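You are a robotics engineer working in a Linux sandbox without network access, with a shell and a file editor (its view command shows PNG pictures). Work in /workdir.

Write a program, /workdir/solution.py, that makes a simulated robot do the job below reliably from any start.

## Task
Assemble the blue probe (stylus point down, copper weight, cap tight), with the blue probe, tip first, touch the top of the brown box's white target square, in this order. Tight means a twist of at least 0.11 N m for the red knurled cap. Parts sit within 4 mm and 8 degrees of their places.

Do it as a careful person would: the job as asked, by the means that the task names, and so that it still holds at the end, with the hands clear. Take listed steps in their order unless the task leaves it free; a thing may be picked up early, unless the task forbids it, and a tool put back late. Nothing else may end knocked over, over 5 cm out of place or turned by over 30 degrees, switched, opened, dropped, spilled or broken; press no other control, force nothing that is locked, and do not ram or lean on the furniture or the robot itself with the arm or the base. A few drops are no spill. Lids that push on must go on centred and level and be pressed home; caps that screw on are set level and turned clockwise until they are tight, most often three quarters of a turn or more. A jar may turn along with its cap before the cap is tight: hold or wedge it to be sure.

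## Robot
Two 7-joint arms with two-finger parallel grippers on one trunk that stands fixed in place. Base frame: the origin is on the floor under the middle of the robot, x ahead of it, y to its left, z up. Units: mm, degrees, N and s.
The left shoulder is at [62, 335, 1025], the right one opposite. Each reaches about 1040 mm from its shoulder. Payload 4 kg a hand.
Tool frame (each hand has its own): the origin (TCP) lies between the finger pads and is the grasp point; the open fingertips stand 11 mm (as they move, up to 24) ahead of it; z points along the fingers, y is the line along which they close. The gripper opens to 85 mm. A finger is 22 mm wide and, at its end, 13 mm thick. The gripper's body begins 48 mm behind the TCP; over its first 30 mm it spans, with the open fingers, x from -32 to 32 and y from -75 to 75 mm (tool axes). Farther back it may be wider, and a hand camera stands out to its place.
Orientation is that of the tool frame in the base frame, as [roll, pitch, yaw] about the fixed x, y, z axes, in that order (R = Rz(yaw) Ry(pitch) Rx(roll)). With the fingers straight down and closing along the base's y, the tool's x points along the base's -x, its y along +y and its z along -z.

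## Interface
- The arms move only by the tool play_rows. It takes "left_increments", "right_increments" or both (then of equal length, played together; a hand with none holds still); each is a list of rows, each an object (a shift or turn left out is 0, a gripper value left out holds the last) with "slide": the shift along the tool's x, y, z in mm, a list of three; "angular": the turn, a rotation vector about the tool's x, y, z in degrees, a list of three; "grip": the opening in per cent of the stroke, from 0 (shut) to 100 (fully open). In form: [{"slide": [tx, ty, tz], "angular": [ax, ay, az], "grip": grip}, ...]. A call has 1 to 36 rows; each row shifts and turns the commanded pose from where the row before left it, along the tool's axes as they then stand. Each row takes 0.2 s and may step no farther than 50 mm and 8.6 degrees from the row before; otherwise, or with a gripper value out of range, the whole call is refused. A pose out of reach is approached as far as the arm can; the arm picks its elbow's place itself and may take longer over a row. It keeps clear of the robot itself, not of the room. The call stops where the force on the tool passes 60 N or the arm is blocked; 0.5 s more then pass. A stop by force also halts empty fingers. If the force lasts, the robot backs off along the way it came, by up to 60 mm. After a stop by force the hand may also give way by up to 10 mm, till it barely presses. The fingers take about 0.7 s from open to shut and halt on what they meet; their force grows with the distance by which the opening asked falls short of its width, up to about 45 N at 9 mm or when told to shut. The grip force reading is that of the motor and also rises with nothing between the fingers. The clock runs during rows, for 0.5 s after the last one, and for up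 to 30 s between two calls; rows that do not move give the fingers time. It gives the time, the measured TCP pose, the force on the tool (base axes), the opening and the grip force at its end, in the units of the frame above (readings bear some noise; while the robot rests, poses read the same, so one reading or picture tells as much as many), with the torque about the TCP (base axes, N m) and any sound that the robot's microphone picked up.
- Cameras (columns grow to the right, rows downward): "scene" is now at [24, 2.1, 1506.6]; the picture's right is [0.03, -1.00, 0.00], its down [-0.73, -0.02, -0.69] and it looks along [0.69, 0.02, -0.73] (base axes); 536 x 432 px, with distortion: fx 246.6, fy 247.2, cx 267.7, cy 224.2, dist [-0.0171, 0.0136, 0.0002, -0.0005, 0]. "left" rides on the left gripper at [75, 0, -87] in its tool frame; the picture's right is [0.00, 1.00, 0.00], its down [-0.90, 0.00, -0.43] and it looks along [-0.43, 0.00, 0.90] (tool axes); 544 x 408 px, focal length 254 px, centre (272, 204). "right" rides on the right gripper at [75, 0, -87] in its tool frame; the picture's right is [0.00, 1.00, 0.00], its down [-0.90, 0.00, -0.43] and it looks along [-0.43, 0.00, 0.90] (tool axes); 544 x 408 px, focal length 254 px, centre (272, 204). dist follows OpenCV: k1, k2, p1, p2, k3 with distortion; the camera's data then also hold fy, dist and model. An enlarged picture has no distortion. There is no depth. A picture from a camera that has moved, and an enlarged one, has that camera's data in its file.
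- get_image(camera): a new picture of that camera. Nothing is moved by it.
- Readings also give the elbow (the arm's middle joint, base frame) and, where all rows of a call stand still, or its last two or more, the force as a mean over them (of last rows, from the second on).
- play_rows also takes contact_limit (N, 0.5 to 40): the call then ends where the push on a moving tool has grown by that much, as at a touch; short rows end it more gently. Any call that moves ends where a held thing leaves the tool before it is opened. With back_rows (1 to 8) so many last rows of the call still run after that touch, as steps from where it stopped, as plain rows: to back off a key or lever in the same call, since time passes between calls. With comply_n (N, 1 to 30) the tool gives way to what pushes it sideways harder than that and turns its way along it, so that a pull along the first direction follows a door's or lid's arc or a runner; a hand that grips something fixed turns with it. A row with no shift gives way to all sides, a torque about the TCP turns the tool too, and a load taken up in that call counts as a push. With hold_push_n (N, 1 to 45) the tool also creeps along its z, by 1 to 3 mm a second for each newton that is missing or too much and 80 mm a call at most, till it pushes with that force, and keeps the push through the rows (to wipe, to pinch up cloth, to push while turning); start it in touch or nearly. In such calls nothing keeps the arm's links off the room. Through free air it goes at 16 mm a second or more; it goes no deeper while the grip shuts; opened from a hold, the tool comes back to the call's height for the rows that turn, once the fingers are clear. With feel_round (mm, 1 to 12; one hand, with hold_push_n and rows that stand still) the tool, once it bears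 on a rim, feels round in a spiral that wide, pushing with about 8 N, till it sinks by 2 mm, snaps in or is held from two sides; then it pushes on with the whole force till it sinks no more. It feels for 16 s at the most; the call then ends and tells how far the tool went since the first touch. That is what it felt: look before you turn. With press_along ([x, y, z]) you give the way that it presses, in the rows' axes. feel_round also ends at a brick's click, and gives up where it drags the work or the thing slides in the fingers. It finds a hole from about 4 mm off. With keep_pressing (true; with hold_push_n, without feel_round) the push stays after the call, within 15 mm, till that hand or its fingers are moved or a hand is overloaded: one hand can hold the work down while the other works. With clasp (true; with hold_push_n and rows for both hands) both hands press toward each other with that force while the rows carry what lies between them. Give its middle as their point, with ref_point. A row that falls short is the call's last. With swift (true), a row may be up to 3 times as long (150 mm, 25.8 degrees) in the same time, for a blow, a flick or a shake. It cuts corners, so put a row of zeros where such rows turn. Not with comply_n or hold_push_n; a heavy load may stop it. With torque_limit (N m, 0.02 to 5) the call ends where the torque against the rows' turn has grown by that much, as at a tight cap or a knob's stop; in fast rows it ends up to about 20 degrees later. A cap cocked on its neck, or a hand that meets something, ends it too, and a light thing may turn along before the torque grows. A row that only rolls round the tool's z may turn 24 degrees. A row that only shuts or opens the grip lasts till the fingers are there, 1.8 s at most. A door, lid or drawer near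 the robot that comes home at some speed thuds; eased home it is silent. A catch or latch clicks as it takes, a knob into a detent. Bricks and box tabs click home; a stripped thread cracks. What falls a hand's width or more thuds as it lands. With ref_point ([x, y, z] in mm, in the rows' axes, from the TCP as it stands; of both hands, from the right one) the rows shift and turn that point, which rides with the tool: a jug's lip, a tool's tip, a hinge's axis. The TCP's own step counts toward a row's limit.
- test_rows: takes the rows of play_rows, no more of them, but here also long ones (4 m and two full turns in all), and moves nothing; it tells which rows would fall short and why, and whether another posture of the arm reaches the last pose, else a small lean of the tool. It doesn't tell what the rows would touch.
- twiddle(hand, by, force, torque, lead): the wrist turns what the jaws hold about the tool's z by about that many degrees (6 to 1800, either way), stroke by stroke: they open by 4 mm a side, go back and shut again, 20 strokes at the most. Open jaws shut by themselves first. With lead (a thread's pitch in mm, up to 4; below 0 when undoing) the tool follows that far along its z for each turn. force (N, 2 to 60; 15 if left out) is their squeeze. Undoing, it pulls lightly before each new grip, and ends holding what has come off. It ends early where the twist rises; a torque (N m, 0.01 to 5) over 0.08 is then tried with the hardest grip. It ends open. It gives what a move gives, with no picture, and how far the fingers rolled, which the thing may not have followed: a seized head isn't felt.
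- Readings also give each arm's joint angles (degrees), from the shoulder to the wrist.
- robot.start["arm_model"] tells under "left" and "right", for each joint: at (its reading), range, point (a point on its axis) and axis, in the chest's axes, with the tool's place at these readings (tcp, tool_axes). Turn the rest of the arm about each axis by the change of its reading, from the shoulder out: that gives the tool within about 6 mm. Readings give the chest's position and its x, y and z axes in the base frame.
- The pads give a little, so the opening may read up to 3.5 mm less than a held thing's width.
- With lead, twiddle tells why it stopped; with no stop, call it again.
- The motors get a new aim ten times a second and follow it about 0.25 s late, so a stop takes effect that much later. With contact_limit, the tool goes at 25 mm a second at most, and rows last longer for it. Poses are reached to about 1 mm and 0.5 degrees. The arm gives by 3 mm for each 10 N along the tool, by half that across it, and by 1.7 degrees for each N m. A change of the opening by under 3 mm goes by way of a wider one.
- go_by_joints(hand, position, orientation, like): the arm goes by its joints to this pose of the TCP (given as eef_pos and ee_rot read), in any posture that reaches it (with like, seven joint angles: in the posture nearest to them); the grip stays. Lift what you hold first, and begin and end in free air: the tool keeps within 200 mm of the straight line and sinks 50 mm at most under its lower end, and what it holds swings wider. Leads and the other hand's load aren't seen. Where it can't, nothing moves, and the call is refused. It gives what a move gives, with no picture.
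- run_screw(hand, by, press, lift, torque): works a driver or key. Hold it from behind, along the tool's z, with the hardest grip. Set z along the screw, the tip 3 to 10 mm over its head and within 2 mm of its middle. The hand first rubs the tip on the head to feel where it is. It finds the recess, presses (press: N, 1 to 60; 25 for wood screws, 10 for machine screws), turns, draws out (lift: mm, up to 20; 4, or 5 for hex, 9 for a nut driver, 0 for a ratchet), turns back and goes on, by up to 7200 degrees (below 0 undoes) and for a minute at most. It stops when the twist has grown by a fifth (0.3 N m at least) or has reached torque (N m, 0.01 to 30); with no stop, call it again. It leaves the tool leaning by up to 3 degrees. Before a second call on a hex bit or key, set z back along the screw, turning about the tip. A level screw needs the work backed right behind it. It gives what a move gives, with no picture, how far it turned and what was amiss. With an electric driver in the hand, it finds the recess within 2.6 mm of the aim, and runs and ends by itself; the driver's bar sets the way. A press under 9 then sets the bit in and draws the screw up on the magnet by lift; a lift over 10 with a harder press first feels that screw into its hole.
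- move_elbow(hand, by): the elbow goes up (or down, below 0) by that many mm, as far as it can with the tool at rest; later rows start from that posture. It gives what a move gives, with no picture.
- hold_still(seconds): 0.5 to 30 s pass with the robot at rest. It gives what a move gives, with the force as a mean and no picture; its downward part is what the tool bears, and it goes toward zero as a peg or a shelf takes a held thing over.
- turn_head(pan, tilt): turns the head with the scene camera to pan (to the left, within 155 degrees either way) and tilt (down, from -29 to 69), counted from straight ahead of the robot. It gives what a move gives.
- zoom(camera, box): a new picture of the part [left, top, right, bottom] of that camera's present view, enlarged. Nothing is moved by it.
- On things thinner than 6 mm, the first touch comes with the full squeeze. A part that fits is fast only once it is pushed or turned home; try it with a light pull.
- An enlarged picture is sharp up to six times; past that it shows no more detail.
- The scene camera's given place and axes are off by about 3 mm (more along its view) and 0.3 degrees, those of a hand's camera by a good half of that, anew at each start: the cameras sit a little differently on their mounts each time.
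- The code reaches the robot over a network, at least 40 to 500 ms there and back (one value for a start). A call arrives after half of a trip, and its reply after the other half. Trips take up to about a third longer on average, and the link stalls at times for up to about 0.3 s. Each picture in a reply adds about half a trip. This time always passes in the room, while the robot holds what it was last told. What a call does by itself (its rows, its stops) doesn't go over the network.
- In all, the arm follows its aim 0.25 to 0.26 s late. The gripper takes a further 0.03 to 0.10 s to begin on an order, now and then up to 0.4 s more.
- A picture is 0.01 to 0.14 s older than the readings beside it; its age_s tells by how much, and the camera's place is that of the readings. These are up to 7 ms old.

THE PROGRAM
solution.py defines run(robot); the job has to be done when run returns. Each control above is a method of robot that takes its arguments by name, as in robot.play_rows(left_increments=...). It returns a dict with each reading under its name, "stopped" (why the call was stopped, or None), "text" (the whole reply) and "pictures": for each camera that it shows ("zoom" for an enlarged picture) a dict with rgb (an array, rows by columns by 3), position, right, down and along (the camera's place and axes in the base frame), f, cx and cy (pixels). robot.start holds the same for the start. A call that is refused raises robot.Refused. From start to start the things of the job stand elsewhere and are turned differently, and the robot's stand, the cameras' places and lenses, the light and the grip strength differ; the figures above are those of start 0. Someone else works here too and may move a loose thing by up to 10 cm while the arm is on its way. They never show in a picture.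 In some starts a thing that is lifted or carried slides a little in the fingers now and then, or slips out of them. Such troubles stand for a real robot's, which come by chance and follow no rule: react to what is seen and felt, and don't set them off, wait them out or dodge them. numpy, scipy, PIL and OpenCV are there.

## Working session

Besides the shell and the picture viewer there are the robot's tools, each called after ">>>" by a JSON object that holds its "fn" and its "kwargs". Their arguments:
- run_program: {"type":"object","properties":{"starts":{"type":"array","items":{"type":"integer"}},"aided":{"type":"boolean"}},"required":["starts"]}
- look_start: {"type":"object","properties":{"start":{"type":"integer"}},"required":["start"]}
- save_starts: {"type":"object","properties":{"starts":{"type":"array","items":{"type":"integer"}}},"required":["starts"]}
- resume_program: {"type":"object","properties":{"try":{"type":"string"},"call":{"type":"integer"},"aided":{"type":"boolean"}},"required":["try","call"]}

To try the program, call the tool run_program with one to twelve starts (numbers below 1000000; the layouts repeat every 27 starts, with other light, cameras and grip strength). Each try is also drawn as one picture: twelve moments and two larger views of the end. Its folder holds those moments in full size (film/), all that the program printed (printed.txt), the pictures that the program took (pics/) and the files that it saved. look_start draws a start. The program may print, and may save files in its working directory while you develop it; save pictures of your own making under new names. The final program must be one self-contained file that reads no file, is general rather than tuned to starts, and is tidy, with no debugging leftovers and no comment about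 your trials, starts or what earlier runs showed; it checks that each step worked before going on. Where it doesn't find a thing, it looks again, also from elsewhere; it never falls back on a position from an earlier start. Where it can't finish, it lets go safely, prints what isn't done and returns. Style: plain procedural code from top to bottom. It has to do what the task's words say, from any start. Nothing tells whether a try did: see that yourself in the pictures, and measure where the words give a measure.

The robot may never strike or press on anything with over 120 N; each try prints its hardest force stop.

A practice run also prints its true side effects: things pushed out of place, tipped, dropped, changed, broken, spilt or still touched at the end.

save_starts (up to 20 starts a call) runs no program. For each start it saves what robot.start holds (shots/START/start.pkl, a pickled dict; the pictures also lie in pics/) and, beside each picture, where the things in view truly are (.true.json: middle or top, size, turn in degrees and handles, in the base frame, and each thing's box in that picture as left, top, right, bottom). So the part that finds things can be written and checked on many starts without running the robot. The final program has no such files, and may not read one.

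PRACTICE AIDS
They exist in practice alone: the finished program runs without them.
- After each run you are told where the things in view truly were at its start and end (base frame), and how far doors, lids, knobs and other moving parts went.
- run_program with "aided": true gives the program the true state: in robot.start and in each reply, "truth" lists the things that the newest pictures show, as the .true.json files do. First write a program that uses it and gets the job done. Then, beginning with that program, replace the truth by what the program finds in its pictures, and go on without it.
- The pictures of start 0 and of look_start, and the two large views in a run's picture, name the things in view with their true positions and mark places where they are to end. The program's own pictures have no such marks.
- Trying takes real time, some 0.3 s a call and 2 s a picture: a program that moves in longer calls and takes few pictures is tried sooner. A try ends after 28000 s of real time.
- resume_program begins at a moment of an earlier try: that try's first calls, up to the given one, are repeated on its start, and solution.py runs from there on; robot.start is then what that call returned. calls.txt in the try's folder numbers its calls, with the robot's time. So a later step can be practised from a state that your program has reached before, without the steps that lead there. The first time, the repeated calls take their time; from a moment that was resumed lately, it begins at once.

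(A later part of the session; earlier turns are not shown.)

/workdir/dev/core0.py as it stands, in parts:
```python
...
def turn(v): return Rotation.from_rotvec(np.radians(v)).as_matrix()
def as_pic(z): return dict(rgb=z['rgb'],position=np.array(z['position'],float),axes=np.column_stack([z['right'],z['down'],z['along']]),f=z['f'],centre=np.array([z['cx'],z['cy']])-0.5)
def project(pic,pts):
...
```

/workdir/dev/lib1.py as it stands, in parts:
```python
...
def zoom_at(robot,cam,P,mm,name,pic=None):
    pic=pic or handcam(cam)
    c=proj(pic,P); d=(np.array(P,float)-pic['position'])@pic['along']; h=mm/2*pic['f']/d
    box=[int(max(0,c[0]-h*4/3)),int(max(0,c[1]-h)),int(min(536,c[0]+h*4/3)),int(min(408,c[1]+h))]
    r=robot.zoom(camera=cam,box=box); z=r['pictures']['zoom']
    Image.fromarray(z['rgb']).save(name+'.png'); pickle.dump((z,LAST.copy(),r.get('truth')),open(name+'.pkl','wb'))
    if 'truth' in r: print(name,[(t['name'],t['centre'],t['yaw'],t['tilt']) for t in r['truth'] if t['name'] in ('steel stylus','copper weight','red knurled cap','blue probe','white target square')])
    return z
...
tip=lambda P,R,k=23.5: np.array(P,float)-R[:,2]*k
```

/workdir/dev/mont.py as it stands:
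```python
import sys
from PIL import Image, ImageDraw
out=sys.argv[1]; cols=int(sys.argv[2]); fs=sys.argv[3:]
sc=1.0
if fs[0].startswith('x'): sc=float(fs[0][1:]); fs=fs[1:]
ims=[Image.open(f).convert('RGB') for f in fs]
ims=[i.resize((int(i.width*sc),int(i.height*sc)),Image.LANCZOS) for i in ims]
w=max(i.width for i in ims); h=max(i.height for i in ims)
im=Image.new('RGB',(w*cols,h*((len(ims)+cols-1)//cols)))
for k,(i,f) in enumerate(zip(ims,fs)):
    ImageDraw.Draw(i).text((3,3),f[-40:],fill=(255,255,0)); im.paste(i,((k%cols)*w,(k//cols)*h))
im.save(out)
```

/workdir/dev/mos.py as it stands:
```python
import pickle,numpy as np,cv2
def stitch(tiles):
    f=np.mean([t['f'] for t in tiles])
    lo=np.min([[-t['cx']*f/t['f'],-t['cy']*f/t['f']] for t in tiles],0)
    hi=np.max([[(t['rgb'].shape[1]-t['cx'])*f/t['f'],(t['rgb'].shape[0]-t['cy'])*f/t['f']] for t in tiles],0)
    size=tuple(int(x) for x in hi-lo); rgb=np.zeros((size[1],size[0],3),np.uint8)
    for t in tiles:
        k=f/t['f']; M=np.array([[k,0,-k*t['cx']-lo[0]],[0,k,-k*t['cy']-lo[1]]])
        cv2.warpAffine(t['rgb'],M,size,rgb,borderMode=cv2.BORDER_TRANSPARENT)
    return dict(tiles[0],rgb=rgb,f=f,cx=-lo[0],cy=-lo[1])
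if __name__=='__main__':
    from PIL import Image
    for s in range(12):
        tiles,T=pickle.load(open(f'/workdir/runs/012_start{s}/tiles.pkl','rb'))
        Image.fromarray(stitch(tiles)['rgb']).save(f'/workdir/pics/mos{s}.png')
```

View /workdir/pics/a.png

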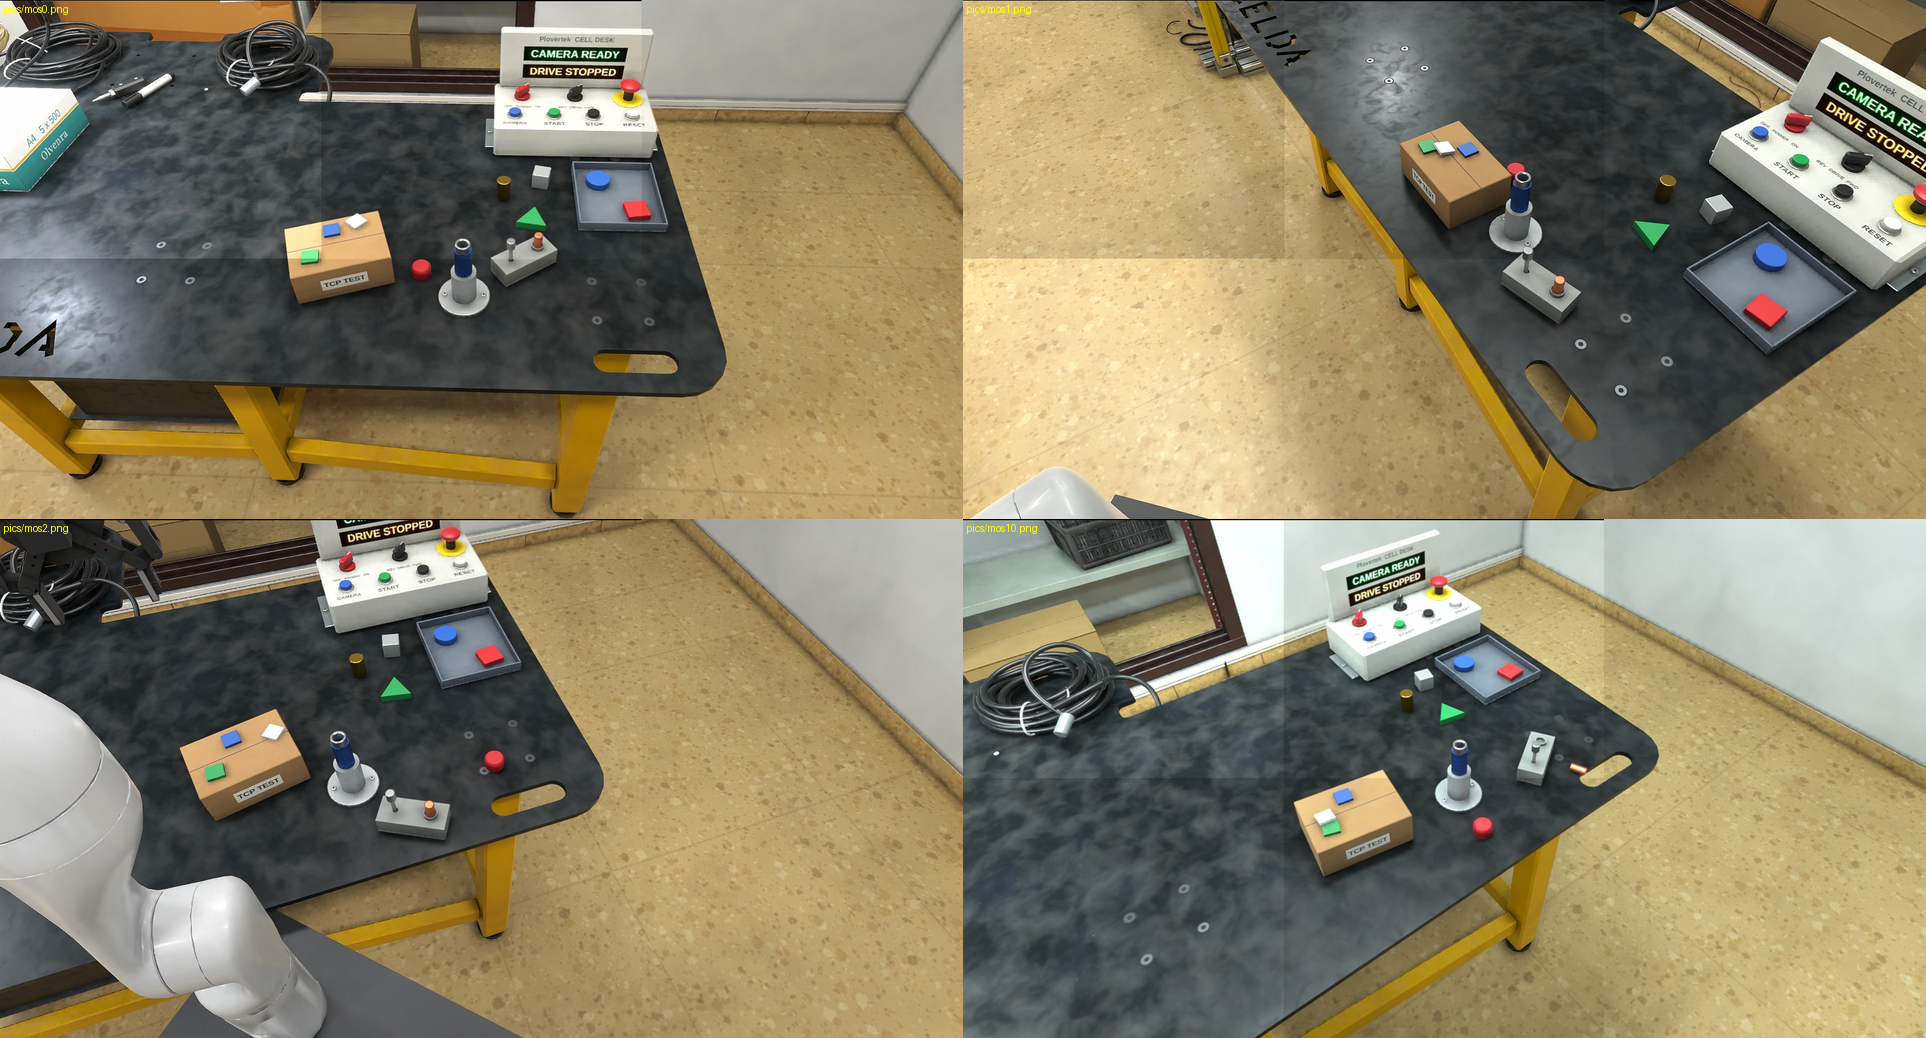

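```bash
cd /workdir; python dev/mont.py pics/a.png 4 x0.85 runs/004_start0/{probe_side,probe_top,rack_side,rack_top,cap_side,cap_top}.png runs/006_start5/{w_held,w_in,w_done,cap_held}.png runs/009_start0/{sty_held,sty_done}.png runs/010_start0/{cap_on,hold}.png runs/011_start0/{lifted_h,touch_h}.png
```

```text
(no output)
```

View /workdir/pics/a.png

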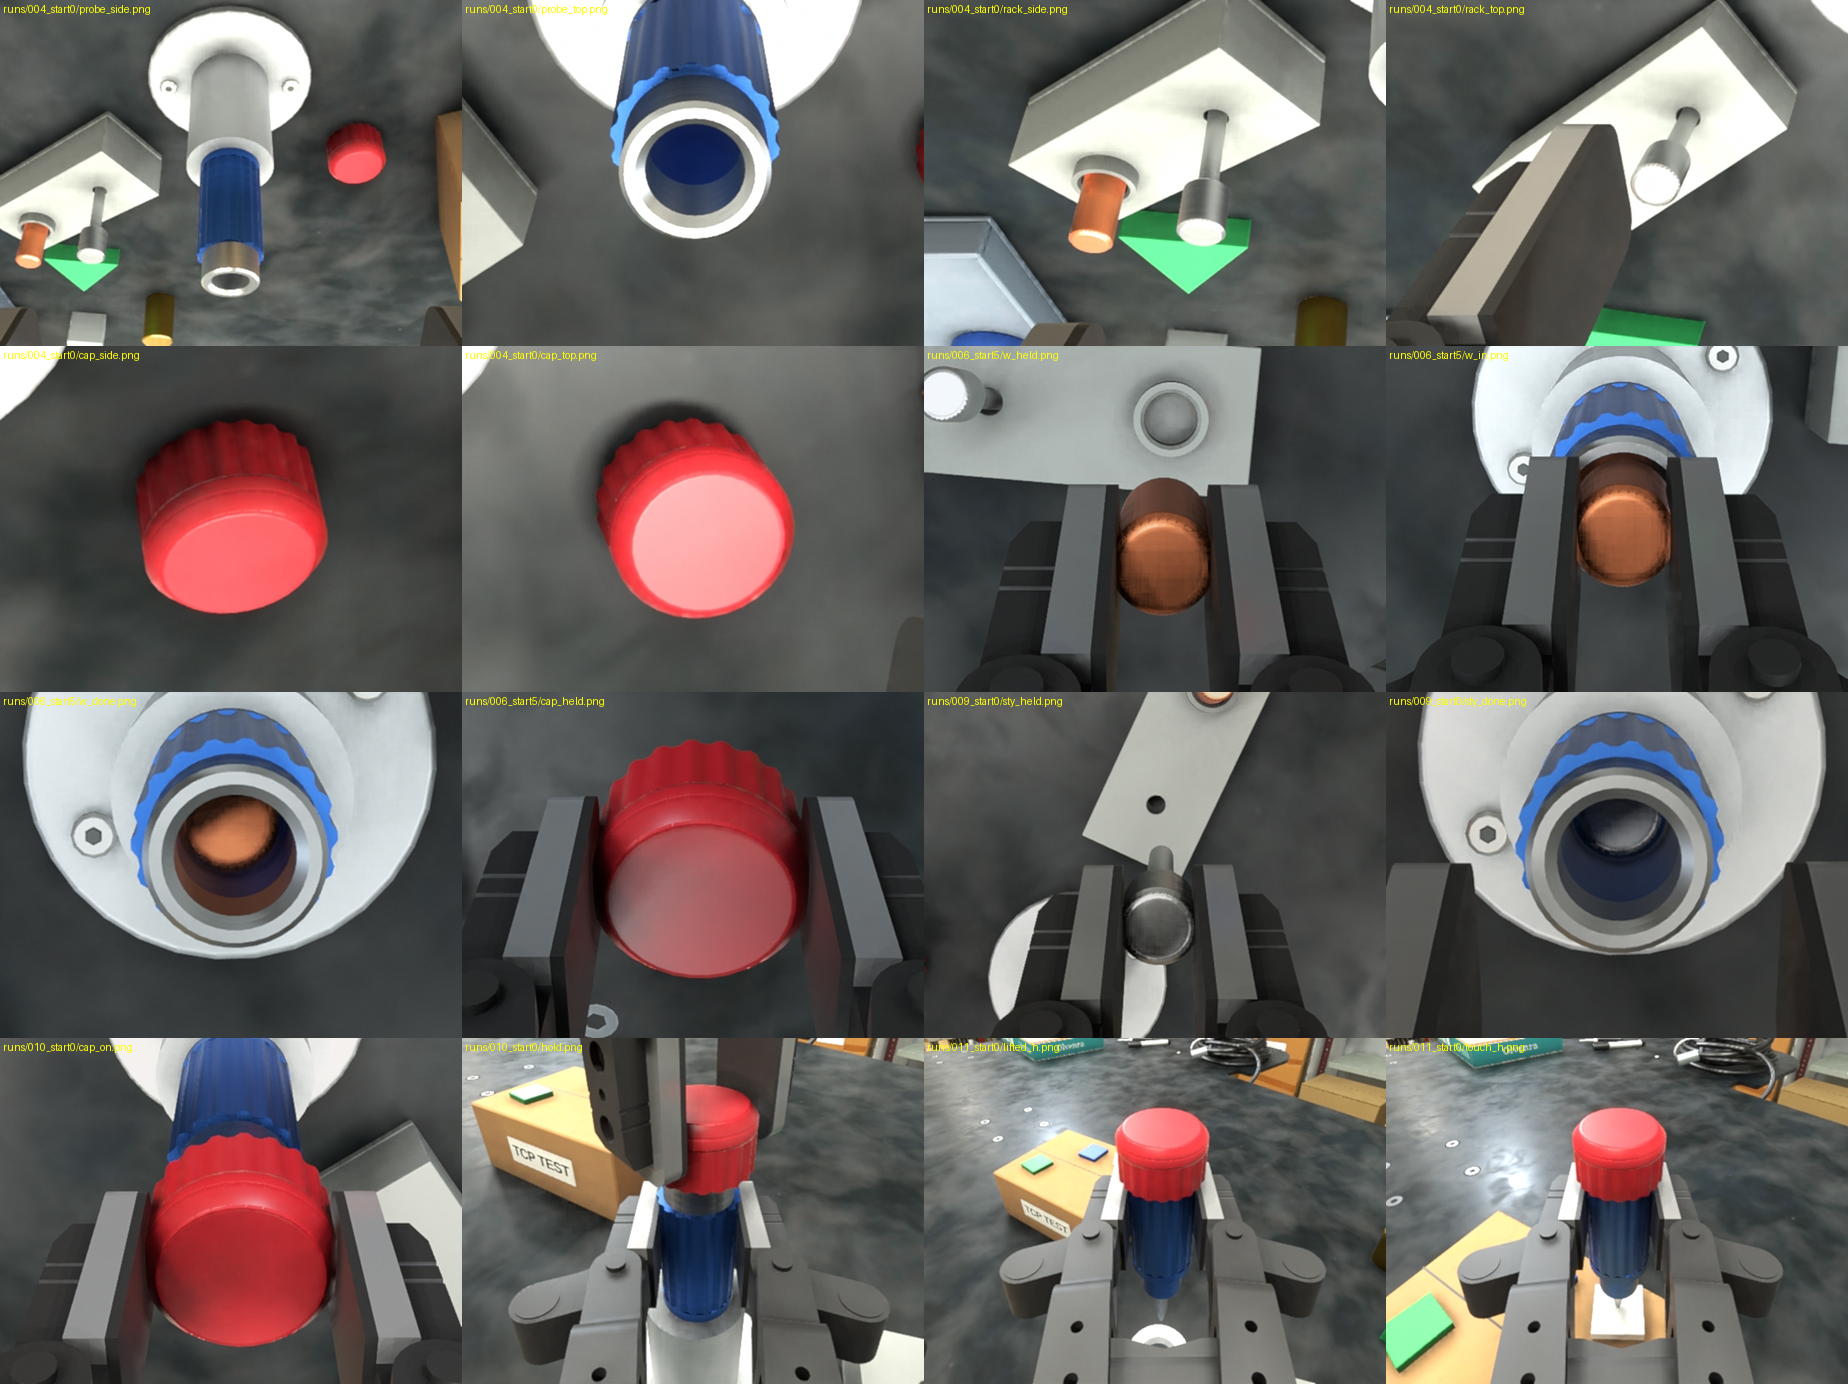

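```bash
mkdir -p /workdir/src; cd /workdir; cat > src/a_shapes.py <<'E'
"""Assemble the blue probe and touch the white target square with its tip.

Units are mm, degrees and N. A "thing" is a dict with a shape, a place p and axes R;
the third axis of a part points to the end that is up once the probe is assembled.
"""
import cv2
import numpy as np
from scipy.spatial.transform import Rotation

UP = np.array([0.0, 0.0, 1.0])

# Shapes are made of round sections (z0, z1, r0, r1, colour), blocks (low corner, high
# corner, colour) and further visible rings (z, r). "grain" is their finest detail.
HEAD = [(-8, 7, 7, 7, 'steel'), (7, 8, 7, 6, None)]
BARREL = [(-28, 18, 12.8, 12.8, 'blue')]
STYLUS = dict(grain=0.8, rounds=[(-62, -55, 0.5, 3, None), (-55, -8, 3, 3, 'steel')] + HEAD)
RACKED_STYLUS = dict(grain=0.8, rounds=[(-36, -8, 3, 3, 'steel')] + HEAD)
WEIGHT = dict(grain=0.8, rounds=[(-14, 13, 7, 7, 'copper'), (13, 14, 7, 6, None)])
CAP = dict(grain=1.0, rounds=[(-9.5, 6.5, 15.3, 15.3, 'red'), (6.5, 9.5, 15.3, 12.7, None)])
OPEN_PROBE = dict(grain=1.2, rings=[(30, 9)],
                  rounds=[(-88, -84, 40, 40, None), (-84, -28, 19, 19, 'steel'),
                          (18, 30, 11, 11, None)] + BARREL)
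CLOSED_PROBE = dict(grain=1.0,
                    rounds=[(-78, -48, 2, 3, None), (-48, -28, 7, 9, None),
                            (18.5, 34.5, 15.3, 15.3, 'red'), (34.5, 37.5, 15.3, 12.7, None)] + BARREL)
BOX = dict(grain=2.5, blocks=[((-75, -55, -60), (75, 55, 0), 'brown')])
SQUARE = dict(grain=1.0, blocks=[((-12.5, -12.5, -5), (12.5, 12.5, 0), 'white')])


# ---------------------------------------------------------------- geometry

def unit(v):
    return v / np.maximum(np.linalg.norm(v, axis=-1, keepdims=True), 1e-9)


def turn(vector):
    return Rotation.from_rotvec(vector, degrees=True).as_matrix()


def tilted(heading, tilt):
    """Axes whose z leans from straight up toward the heading."""
    return turn(UP * heading) @ turn([0, tilt, 0])


def project(pic, points):
    d = (points - pic['position']) @ pic['axes']
    return d[..., :2] / np.maximum(d[..., 2:], 1) * pic['f'] + pic['centre']


def point_at(pic, pixels, height):
    """Where the rays through these pixels meet a level plane."""
    rays = np.insert((pixels - pic['centre']) / pic['f'], 2, 1, axis=-1) @ pic['axes'].T
    return pic['position'] + rays * (height - pic['position'][2]) / np.minimum(rays[..., 2:], -0.05)


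def within(shape, points, margin=0.0):
    x, y, z = np.moveaxis(points, -1, 0)
    hit = np.zeros(z.shape, bool)
    for z0, z1, r0, r1, _ in shape.get('rounds', ()):
        radius = np.interp(z, (z0, z1), (r0, r1))
        hit |= (z > z0 - margin) & (z < z1 + margin) & (np.hypot(x, y) < radius + margin)
    for low, high, _ in shape.get('blocks', ()):
        hit |= np.all((points > np.subtract(low, margin)) & (points < np.add(high, margin)), axis=-1)
    return hit


def outline(shape, eye):
    """Points on the edges that show from the eye, their directions, and coloured spots."""
    step, curves = 2.2 * shape['grain'], []

    def ring(z, r, *paint):
        a = np.linspace(0, 2 * np.pi, int(6.3 * r / step) + 1, endpoint=False)
        curves.append((np.c_[r * np.cos(a), r * np.sin(a), z + 0 * a], np.c_[-np.sin(a), np.cos(a), 0 * a], *paint))

    def line(a, b, *paint):
        count = int(np.linalg.norm(b - a) / step) + 1
        share = (np.arange(count)[:, None] + 0.5) / count
        curves.append((a + share * (b - a), np.tile(unit(b - a), (count, 1)), *paint))

    rims = set()
    for z, r in shape.get('rings', ()):
        ring(z, r, None, None)
    for z0, z1, r0, r1, colour in shape.get('rounds', ()):
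        paint = colour, UP * (z0 + z1) / 2
        for rim in {(z0, r0), (z1, r1)} - rims:
            ring(*rim, *paint)
            rims.add(rim)
        graze = (r0 + (r1 - r0) * (eye[2] - z0) / (z1 - z0)) / max(np.hypot(*eye[:2]), 1e-6)
        if abs(graze) < 1:
            for a in np.arctan2(eye[1], eye[0]) + np.arccos(graze) * np.array([-1, 1]):
                out = np.array([np.cos(a), np.sin(a), 0])
                line(r0 * out + z0 * UP, r1 * out + z1 * UP, *paint)
    for low, high, colour in shape.get('blocks', ()):
        corners = block_corners(low, high)
        for i, j in ((i, i + k) for i in range(8) for k in (1, 2, 4) if not i & k):
            line(corners[i], corners[j], colour, corners.mean(axis=0))

    every = np.vstack([c[0] for c in curves])
    sight = every[:, None] + unit(eye - every)[:, None] * np.geomspace(0.5, 70, 14)[:, None]
    shows = ~within(shape, sight, -0.02).any(axis=1)
    spots = {}
    for (points, _, colour, middle), seen in zip(curves, np.split(shows, np.cumsum([len(c[0]) for c in curves]))):
        if colour and seen.any():
            spots.setdefault(colour, []).extend(0.7 * points[seen][::2] + 0.3 * middle)
    return every[shows], np.vstack([c[1] for c in curves])[shows], {c: np.array(s) for c, s in spots.items()}


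def block_corners(low, high):
    return np.array([[x, y, z] for x in (low[0], high[0]) for y in (low[1], high[1]) for z in (low[2], high[2])], float)

E
cat > src/b_vision.py <<'E'

# ---------------------------------------------------------------- reading pictures

def colour_maps(rgb):
    hue, saturation, value = cv2.split(cv2.cvtColor(rgb.astype(np.float32) / 255, cv2.COLOR_RGB2HSV))

    def ramp(x, no, yes):
        return np.clip((x - no) / (yes - no), 0, 1)

    def tint(middle, width, least):
        off = np.abs((hue - middle + 180) % 360 - 180)
        return ramp(off, width + 6, width) * ramp(saturation, least - 0.12, least) * ramp(value, 0.06, 0.12)

    grey = ramp(saturation, 0.42, 0.28)
    return dict(red=tint(354, 12, 0.35), copper=tint(21, 9, 0.35), brown=tint(32, 12, 0.3),
                blue=tint(221, 14, 0.55), steel=grey, white=grey * ramp(value, 0.5, 0.7))


def edge_tensor(rgb, blur):
    """Per pixel: the squared contrast, and its direction as a doubled angle."""
    image = cv2.GaussianBlur(np.sqrt(rgb.astype(np.float32) + 10), (0, 0), blur)
    gx, gy = (cv2.Sobel(image, cv2.CV_32F, *d, scale=blur / 8) for d in ((1, 0), (0, 1)))
    return np.dstack([(gx * gx + gy * gy).mean(axis=2), (gx * gx - gy * gy).mean(axis=2), 2 * (gx * gy).mean(axis=2)])


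def sample(image, pixels):
    return cv2.remap(image, pixels.astype(np.float32), None, cv2.INTER_LINEAR)


def prepared(pic, mm_per_pixel, distance):
    """The picture at about this scale, with its edge and colour maps."""
    scale = min(1, 2 ** (round(2 * np.log2(distance / pic['f'] / mm_per_pixel)) / 2))
    if scale not in pic['maps']:
        rgb, free = (cv2.resize(pic[k], None, fx=scale, fy=scale, interpolation=cv2.INTER_AREA) for k in ('rgb', 'free'))
        tensor = edge_tensor(rgb, 0.8) * free[..., None]
        sides = tensor / (tensor[..., :1] + 0.1 ** 2)
        pic['maps'][scale] = dict(free=free, tensor=tensor, sides=sides, colours=colour_maps(rgb))
    return dict(pic, f=pic['f'] * scale, centre=(pic['centre'] + 0.5) * scale - 0.5, **pic['maps'][scale])


def edges_in(pic, thing):
    """A thing's edge points (in its own axes), their pixels and normals, and its coloured spots."""
    p, R = thing['p'], thing['R']
    points, tangents, spots = outline(thing['shape'], (pic['position'] - p) @ R)
    pixels = project(pic, p + points @ R.T)
    along = unit(project(pic, p + (points + 0.1 * tangents) @ R.T) - pixels)
    return points, pixels, along[:, ::-1] * [1, -1], spots


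def doubled(normals):
    return np.c_[normals[:, 0] ** 2 - normals[:, 1] ** 2, 2 * normals[:, 0] * normals[:, 1]]


def likeness(view, thing, places):
    """How well edges and colours agree (0 to 1) with the thing put at each of these places."""
    points, _, normals, spots = edges_in(view, thing)
    origins = ((places - view['position']) @ view['axes']).astype(np.float32)

    def pixels_of(local):
        d = origins[:, None] + (local @ thing['R'].T @ view['axes']).astype(np.float32)
        return d[..., :2] * (np.float32(view['f']) / d[..., 2:]) + view['centre'].astype(np.float32)

    pixels = pixels_of(points)
    score = np.einsum('pnk,nk->p', sample(view['sides'], pixels)[..., 1:], doubled(normals))
    score /= np.maximum(sample(view['free'], pixels).sum(axis=1), 0.7 * len(points))
    for colour, local in spots.items():
        pixels = pixels_of(local)
        free = sample(view['free'], pixels)
        share = (sample(view['colours'][colour], pixels) * free).sum(axis=1) / (free.sum(axis=1) + 0.1)
        score *= np.minimum(1, share / 0.7)
    return score


def judge(pic, thing):
    view = prepared(pic, thing['shape']['grain'] / 2, np.linalg.norm(thing['p'] - pic['position']))
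    return float(likeness(view, thing, thing['p'][None])[0])


def nearest_edges(pic, thing, reach):
    """For a thing's edge points: the edge in the picture that lies within this many mm."""
    distance = np.linalg.norm(thing['p'] - pic['position'])
    view = prepared(pic, reach / 4, distance)
    points, pixels, normals, _ = edges_in(view, thing)
    mm = distance / view['f']
    steps = np.linspace(-1, 1, 25) * max(reach / mm, 2)
    tensor = sample(view['tensor'], pixels[:, None] + steps[:, None] * normals[:, None])
    across = np.sqrt(np.maximum(np.einsum('nsk,nk->ns', tensor[..., 1:], doubled(normals)), 0))
    peaks = (across[:, 1:-1] >= across[:, :-2]) & (across[:, 1:-1] > across[:, 2:])
    merit = peaks * across[:, 1:-1] / (across[:, 1:-1] + 0.3) * (1 - 0.7 * np.linspace(-1, 1, 25)[1:-1] ** 2)
    best, rows = merit.argmax(axis=1) + 1, np.arange(len(points))
    before, at, after = (across[rows, best + k] for k in (-1, 0, 1))
    offset = steps[best] + (steps[1] - steps[0]) * np.clip((after - before) / (4 * at - 2 * (before + after) + 1e-6), -1, 1)
    found = (pixels + offset[:, None] * normals - view['centre']) / view['f']
    return points, found, normals * distance, merit.max(axis=1) / len(points)


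def adjust(arrange, spread, reaches):
    """Fit the values x so that the things in arrange(x), a list of (picture, thing), meet
    the pictures' edges. The spread tells how far each value may be from zero."""
    spread = np.array(spread, float)
    x = np.zeros(len(spread))
    for reach in reaches:
        matches = [nearest_edges(pic, thing, reach) for pic, thing in arrange(x)]

        def misses(x):
            return np.concatenate([
                (((project(pic, thing['p'] + points @ thing['R'].T) - pic['centre']) / pic['f'] - found) * normals).sum(axis=1)
                for (pic, thing), (points, found, normals, _) in zip(arrange(x), matches)])

        miss, trust = misses(x), np.concatenate([m[3] for m in matches]) * 40 / reach ** 2
        slope = np.column_stack([(misses(x + 0.01 * e) - miss) / 0.01 for e in np.eye(len(x))])
        change = np.zeros(len(x))
        for _ in range(5):
            weighted = slope.T * trust * 9 / (1 + ((miss + slope @ change) / (reach / 3)) ** 2)
            change = -np.linalg.solve(weighted @ slope + np.diag(spread ** -2), weighted @ miss + x / spread ** 2)
        x += change
    return x


def refine(thing, pics, spread, reaches=(3, 3, 2, 1.5, 1), axes=np.eye(3)):
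    """The thing fitted to the pictures. The spread bounds its shifts and turns along the axes."""
    def moved(x):
        return dict(thing, p=thing['p'] + axes @ x[:3], R=turn(axes @ x[3:]) @ thing['R'])

    reaches = np.array(reaches) * thing['shape']['grain']
    best = moved(adjust(lambda x: [(pic, moved(x)) for pic in pics], spread, reaches))
    return dict(best, score=min(judge(pic, best) for pic in pics))


def search(pic, rests, keep=5):
    """The best matches in a picture for a thing that rests in one of the given ways."""
    guesses = []
    for rest in rests:
        shape, height = rest['shape'], rest['p'][2]
        view = prepared(pic, shape['grain'] * 1.3, np.linalg.norm(point_at(pic, middle_of(pic), height) - pic['position']))
        pixels = seeds(view, shape)
        cells = (pixels * 5 / view['f']).astype(int) @ [1, 1000]
        for cell in np.unique(cells):
            places = point_at(view, pixels[cells == cell], height)
            score = likeness(view, dict(rest, p=places.mean(axis=0)), places)
            guesses.append(dict(rest, p=places[score.argmax()], score=score.max()))
    guesses.sort(key=lambda g: -g['score'])
    fits = [refine(g, [pic], g['spread']) for g in guesses[:keep]]
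    return sorted(fits, key=lambda g: -g['score'])


def middle_of(pic):
    return np.array(pic['rgb'].shape[1::-1]) / 2


def seeds(view, shape):
    """Pixels at which it is worth trying the shape: its colour, with edges near by."""
    colour = [part[-1] for part in shape.get('rounds', shape.get('blocks')) if part[-1]][-1]
    likely = cv2.blur(view['colours'][colour], (5, 5)) > 0.3
    if colour == 'steel':
        likely &= cv2.blur(view['sides'][..., 0], (15, 15)) > 0.25
    return np.argwhere(likely[::2, ::2])[:, ::-1] * 2.0


def ways_to_rest(name, table):
    """The ways in which a thing may stand or lie, the likeliest kind first."""
    def rests(shape, heights, headings, tilt, sway):
        return [dict(shape=shape, p=UP * (table + h), R=tilted(a, tilt), spread=(9, 9, 1.5, sway, sway, 15))
                for h in heights for a in headings]

    def lying(shape, radius, headings, tilt=90):
        return rests(shape, [radius, radius + 30, radius + 60], headings, tilt, 4)

    if name == 'stylus':
        return [rests(RACKED_STYLUS, [66], [0], 0, 4), lying(STYLUS, 8, range(0, 360, 6), 83)]
    if name == 'weight':
        return [rests(WEIGHT, [44, 14], [0], 0, 1) + lying(WEIGHT, 7, range(0, 180, 15))]
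    if name == 'cap':
        return [rests(CAP, [9.5, 39.5, 69.5], [0], 0, 1)]
    if name == 'stand':
        return [rests(OPEN_PROBE, [88], [0], 0, 0.1)]
    if name == 'probe':
        return [lying(CLOSED_PROBE, 14, range(0, 360, 6), 85)]
    if name == 'box':
        return [rests(BOX, [60], range(0, 180, 5), 0, 0.1)]
    return [rests(SQUARE, [66], range(0, 90, 10), 0, 8)]

E
cat > dev/v.py <<'E'
import pickle,sys,time,glob,os
for f in ('a_shapes','b_vision'): exec(open(f'/workdir/src/{f}.py').read())
from PIL import Image
def as_pic(z):
    return dict(rgb=z['rgb'],position=np.array(z['position'],float),axes=np.column_stack([z['right'],z['down'],z['along']]),f=z['f'],centre=np.array([z['cx'],z['cy']])-0.5,maps={},free=np.ones(z['rgb'].shape[:2],np.float32))
def draw(pic,things,size=300,mm=None,text=''):
    t=things[0]; c=project(pic,t['p']); d=np.linalg.norm(t['p']-pic['position'])
    pts=np.vstack([edges_in(pic,t)[1] for t in things[:1]]); lo,hi=pts.min(0),pts.max(0); c=(lo+hi)/2; h=(hi-lo).max()*0.65
    if mm: h=mm/2*pic['f']/d
    k=size/2/h; M=np.array([[k,0,size/2-k*c[0]],[0,k,size/2-k*c[1]]])
    im=cv2.warpAffine(pic['rgb'],M,(size,size),flags=cv2.INTER_CUBIC)
    for t,col in zip(things,[(0,255,0),(255,255,0),(255,0,255)]):
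        for u in edges_in(pic,t)[1]@M[:,:2].T+M[:,2]: cv2.circle(im,(int(u[0]*16),int(u[1]*16)),16,col,-1,cv2.LINE_AA,4)
    cv2.putText(im,text,(2,12),0,0.42,(255,255,0),1,cv2.LINE_AA)
    return im
def sheet(ims,cols,name='/workdir/pics/a.png'):
    while len(ims)%cols: ims.append(ims[0]*0)
    Image.fromarray(np.vstack([np.hstack(ims[i:i+cols]) for i in range(0,len(ims),cols)])).save(name)
TN={'stylus':'steel stylus','weight':'copper weight','cap':'red knurled cap','stand':'blue probe','probe':'blue probe','box':'brown test box','square':'white target square'}
TZ={'stylus':27,'weight':0,'cap':0,'stand':9,'probe':9,'box':30,'square':2.5}
E
cat > dev/t1.py <<'E'
exec(open('/workdir/dev/v.py').read())
from mos import stitch
ims=[]
for s in range(12):
    tiles,T=pickle.load(open(f'/workdir/runs/012_start{s}/tiles.pkl','rb'))
    m=stitch(tiles); pic=as_pic(m)
    c=project(pic,np.array(T['blue probe']['centre'])+[0,30,-30]).astype(int); x0,y0=max(c[0]-330,0),max(c[1]-230,0)
    m=dict(m,rgb=m['rgb'][y0:y0+460,x0:x0+660].copy(),cx=m['cx']-x0,cy=m['cy']-y0); pic=as_pic(m)
    o=[]
    for n in ('stand','stylus','weight','cap','box','square'):
        t0=time.time(); F=search(pic,ways_to_rest(n,800)[0]); f=F[0]
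        tr=T.get(TN[n]); e=f['p']-(np.array(tr['centre'])+UP*TZ[n]) if tr else np.zeros(3)
        other=[g['score'] for g in F if np.linalg.norm(project(pic,g['p'])-project(pic,f['p']))>15]
        o.append(f"{n} {f['score']:.2f}/{max(other+[0]):.2f} {np.round(e).astype(int).tolist()} {time.time()-t0:.1f}s")
        if s in (0,1,5,10): ims.append(draw(pic,[f],text=f"{s} {n} {f['score']:.2f}"))
    print(s,' | '.join(o))
sheet(ims,6)
E
cd dev && python t1.py
```

```text
0 stand 0.88/0.10 [2, 3, 0] 0.5s | stylus 0.73/0.42 [1, 3, 0] 1.4s | weight 0.73/0.00 [33, -2, -30] 2.5s | cap 0.93/0.33 [-26, -2, 30] 0.2s | box 0.96/0.00 [0, 0, 0] 2.6s | square 0.74/0.57 [1, 4, 2] 0.8s
1 stand 0.75/0.00 [4, -1, -1] 0.3s | stylus 0.63/0.43 [3, 0, 0] 0.6s | weight 0.75/0.00 [27, -2, -30] 2.1s | cap 0.15/0.00 [3, -1, 0] 0.1s | box 0.82/0.00 [0, 0, 0] 2.5s | square 0.76/0.38 [4, -3, -3] 0.6s
2 stand 0.87/0.16 [-3, -3, -1] 0.3s | stylus 0.75/0.42 [-4, -4, 0] 0.6s | weight 0.75/0.00 [11, 8, -30] 2.6s | cap 0.92/0.33 [-5, -3, 1] 0.2s | box 0.95/0.00 [-2, -3, -2] 1.8s | square 0.73/0.50 [-4, -6, 2] 0.6s
3 stand 0.85/0.00 [-1, -3, -1] 0.2s | stylus 0.76/0.56 [-2, -1, 0] 0.5s | weight 0.71/0.00 [21, -5, -30] 1.6s | cap 0.80/0.00 [-3, -2, 1] 0.1s | box 0.82/0.00 [0, 0, 0] 2.6s | square 0.73/0.39 [-8, -5, 2] 0.6s
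4 stand 0.77/0.00 [-1, 7, -1] 0.2s | stylus 0.75/0.55 [-2, 6, 0] 0.4s | weight 0.74/0.00 [17, 8, -30] 0.9s | cap 0.91/0.00 [-2, 8, 1] 0.1s | box 0.87/0.00 [0, 0, 0] 2.1s | square 0.62/0.44 [-4, 5, 2] 0.7s
5 stand 0.87/0.16 [1, 2, 0] 0.4s | stylus 0.75/0.48 [1, 2, 0] 0.6s | weight 0.73/0.00 [22, -2, -30] 1.8s | cap 0.92/0.34 [-26, 6, 30] 0.2s | box 0.95/0.00 [0, 0, 0] 1.8s | square 0.76/0.55 [1, 4, -1] 0.4s
6 stand 0.83/0.00 [-2, 1, -1] 0.2s | stylus 0.73/0.66 [-4, 2, 0] 0.5s | weight 0.72/0.00 [22, -3, -30] 1.5s | cap 0.92/0.00 [-3, 2, 1] 0.1s | box 0.90/0.00 [0, 0, 0] 3.5s | square 0.77/0.70 [-126, -445, 2] 0.9s
7 stand 0.87/0.17 [-5, 9, 0] 0.4s | stylus 0.77/0.41 [-5, 9, 0] 0.7s | weight 0.75/0.00 [18, 9, -30] 1.3s | cap 0.92/0.45 [-36, 1, 30] 0.3s | box 0.91/0.00 [0, 0, 0] 2.2s | square 0.79/0.62 [-7, 8, 2] 0.5s
8 stand 0.87/0.00 [7, -1, 0] 0.3s | stylus 0.74/0.50 [6, 0, 0] 0.6s | weight 0.69/0.00 [35, -3, -30] 1.0s | cap 0.93/0.00 [-19, -4, 30] 0.1s | box 0.92/0.00 [0, 0, 0] 3.6s | square 0.71/0.69 [4, -2, 2] 0.8s
9 stand 0.87/0.11 [-2, -1, 0] 0.4s | stylus 0.73/0.43 [-2, -1, 0] 0.5s | weight 0.74/0.00 [-3, -2, 0] 2.8s | cap 0.93/0.00 [-27, -3, 30] 0.1s | box 0.87/0.34 [0, 0, 0] 2.2s | square 0.73/0.50 [-4, -1, 2] 0.5s
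10 stand 0.87/0.07 [-5, 0, -1] 0.3s | stylus 0.65/0.37 [-8, 1, 0] 0.9s | weight 0.47/0.33 [-8, 2, 0] 0.7s | cap 0.91/0.33 [-6, 0, 1] 0.2s | box 0.93/0.00 [0, 0, 0] 3.6s | square 0.74/0.51 [-5, -1, -2] 0.9s
11 stand 0.79/0.16 [-4, 0, -1] 0.3s | stylus 0.75/0.42 [-6, 1, 0] 1.2s | weight 0.75/0.00 [20, -1, -30] 1.0s | cap 0.87/0.40 [-5, 0, 1] 0.2s | box 0.91/0.00 [0, 0, 0] 2.5s | square 0.58/0.55 [-4, 0, -1] 1.0s
```

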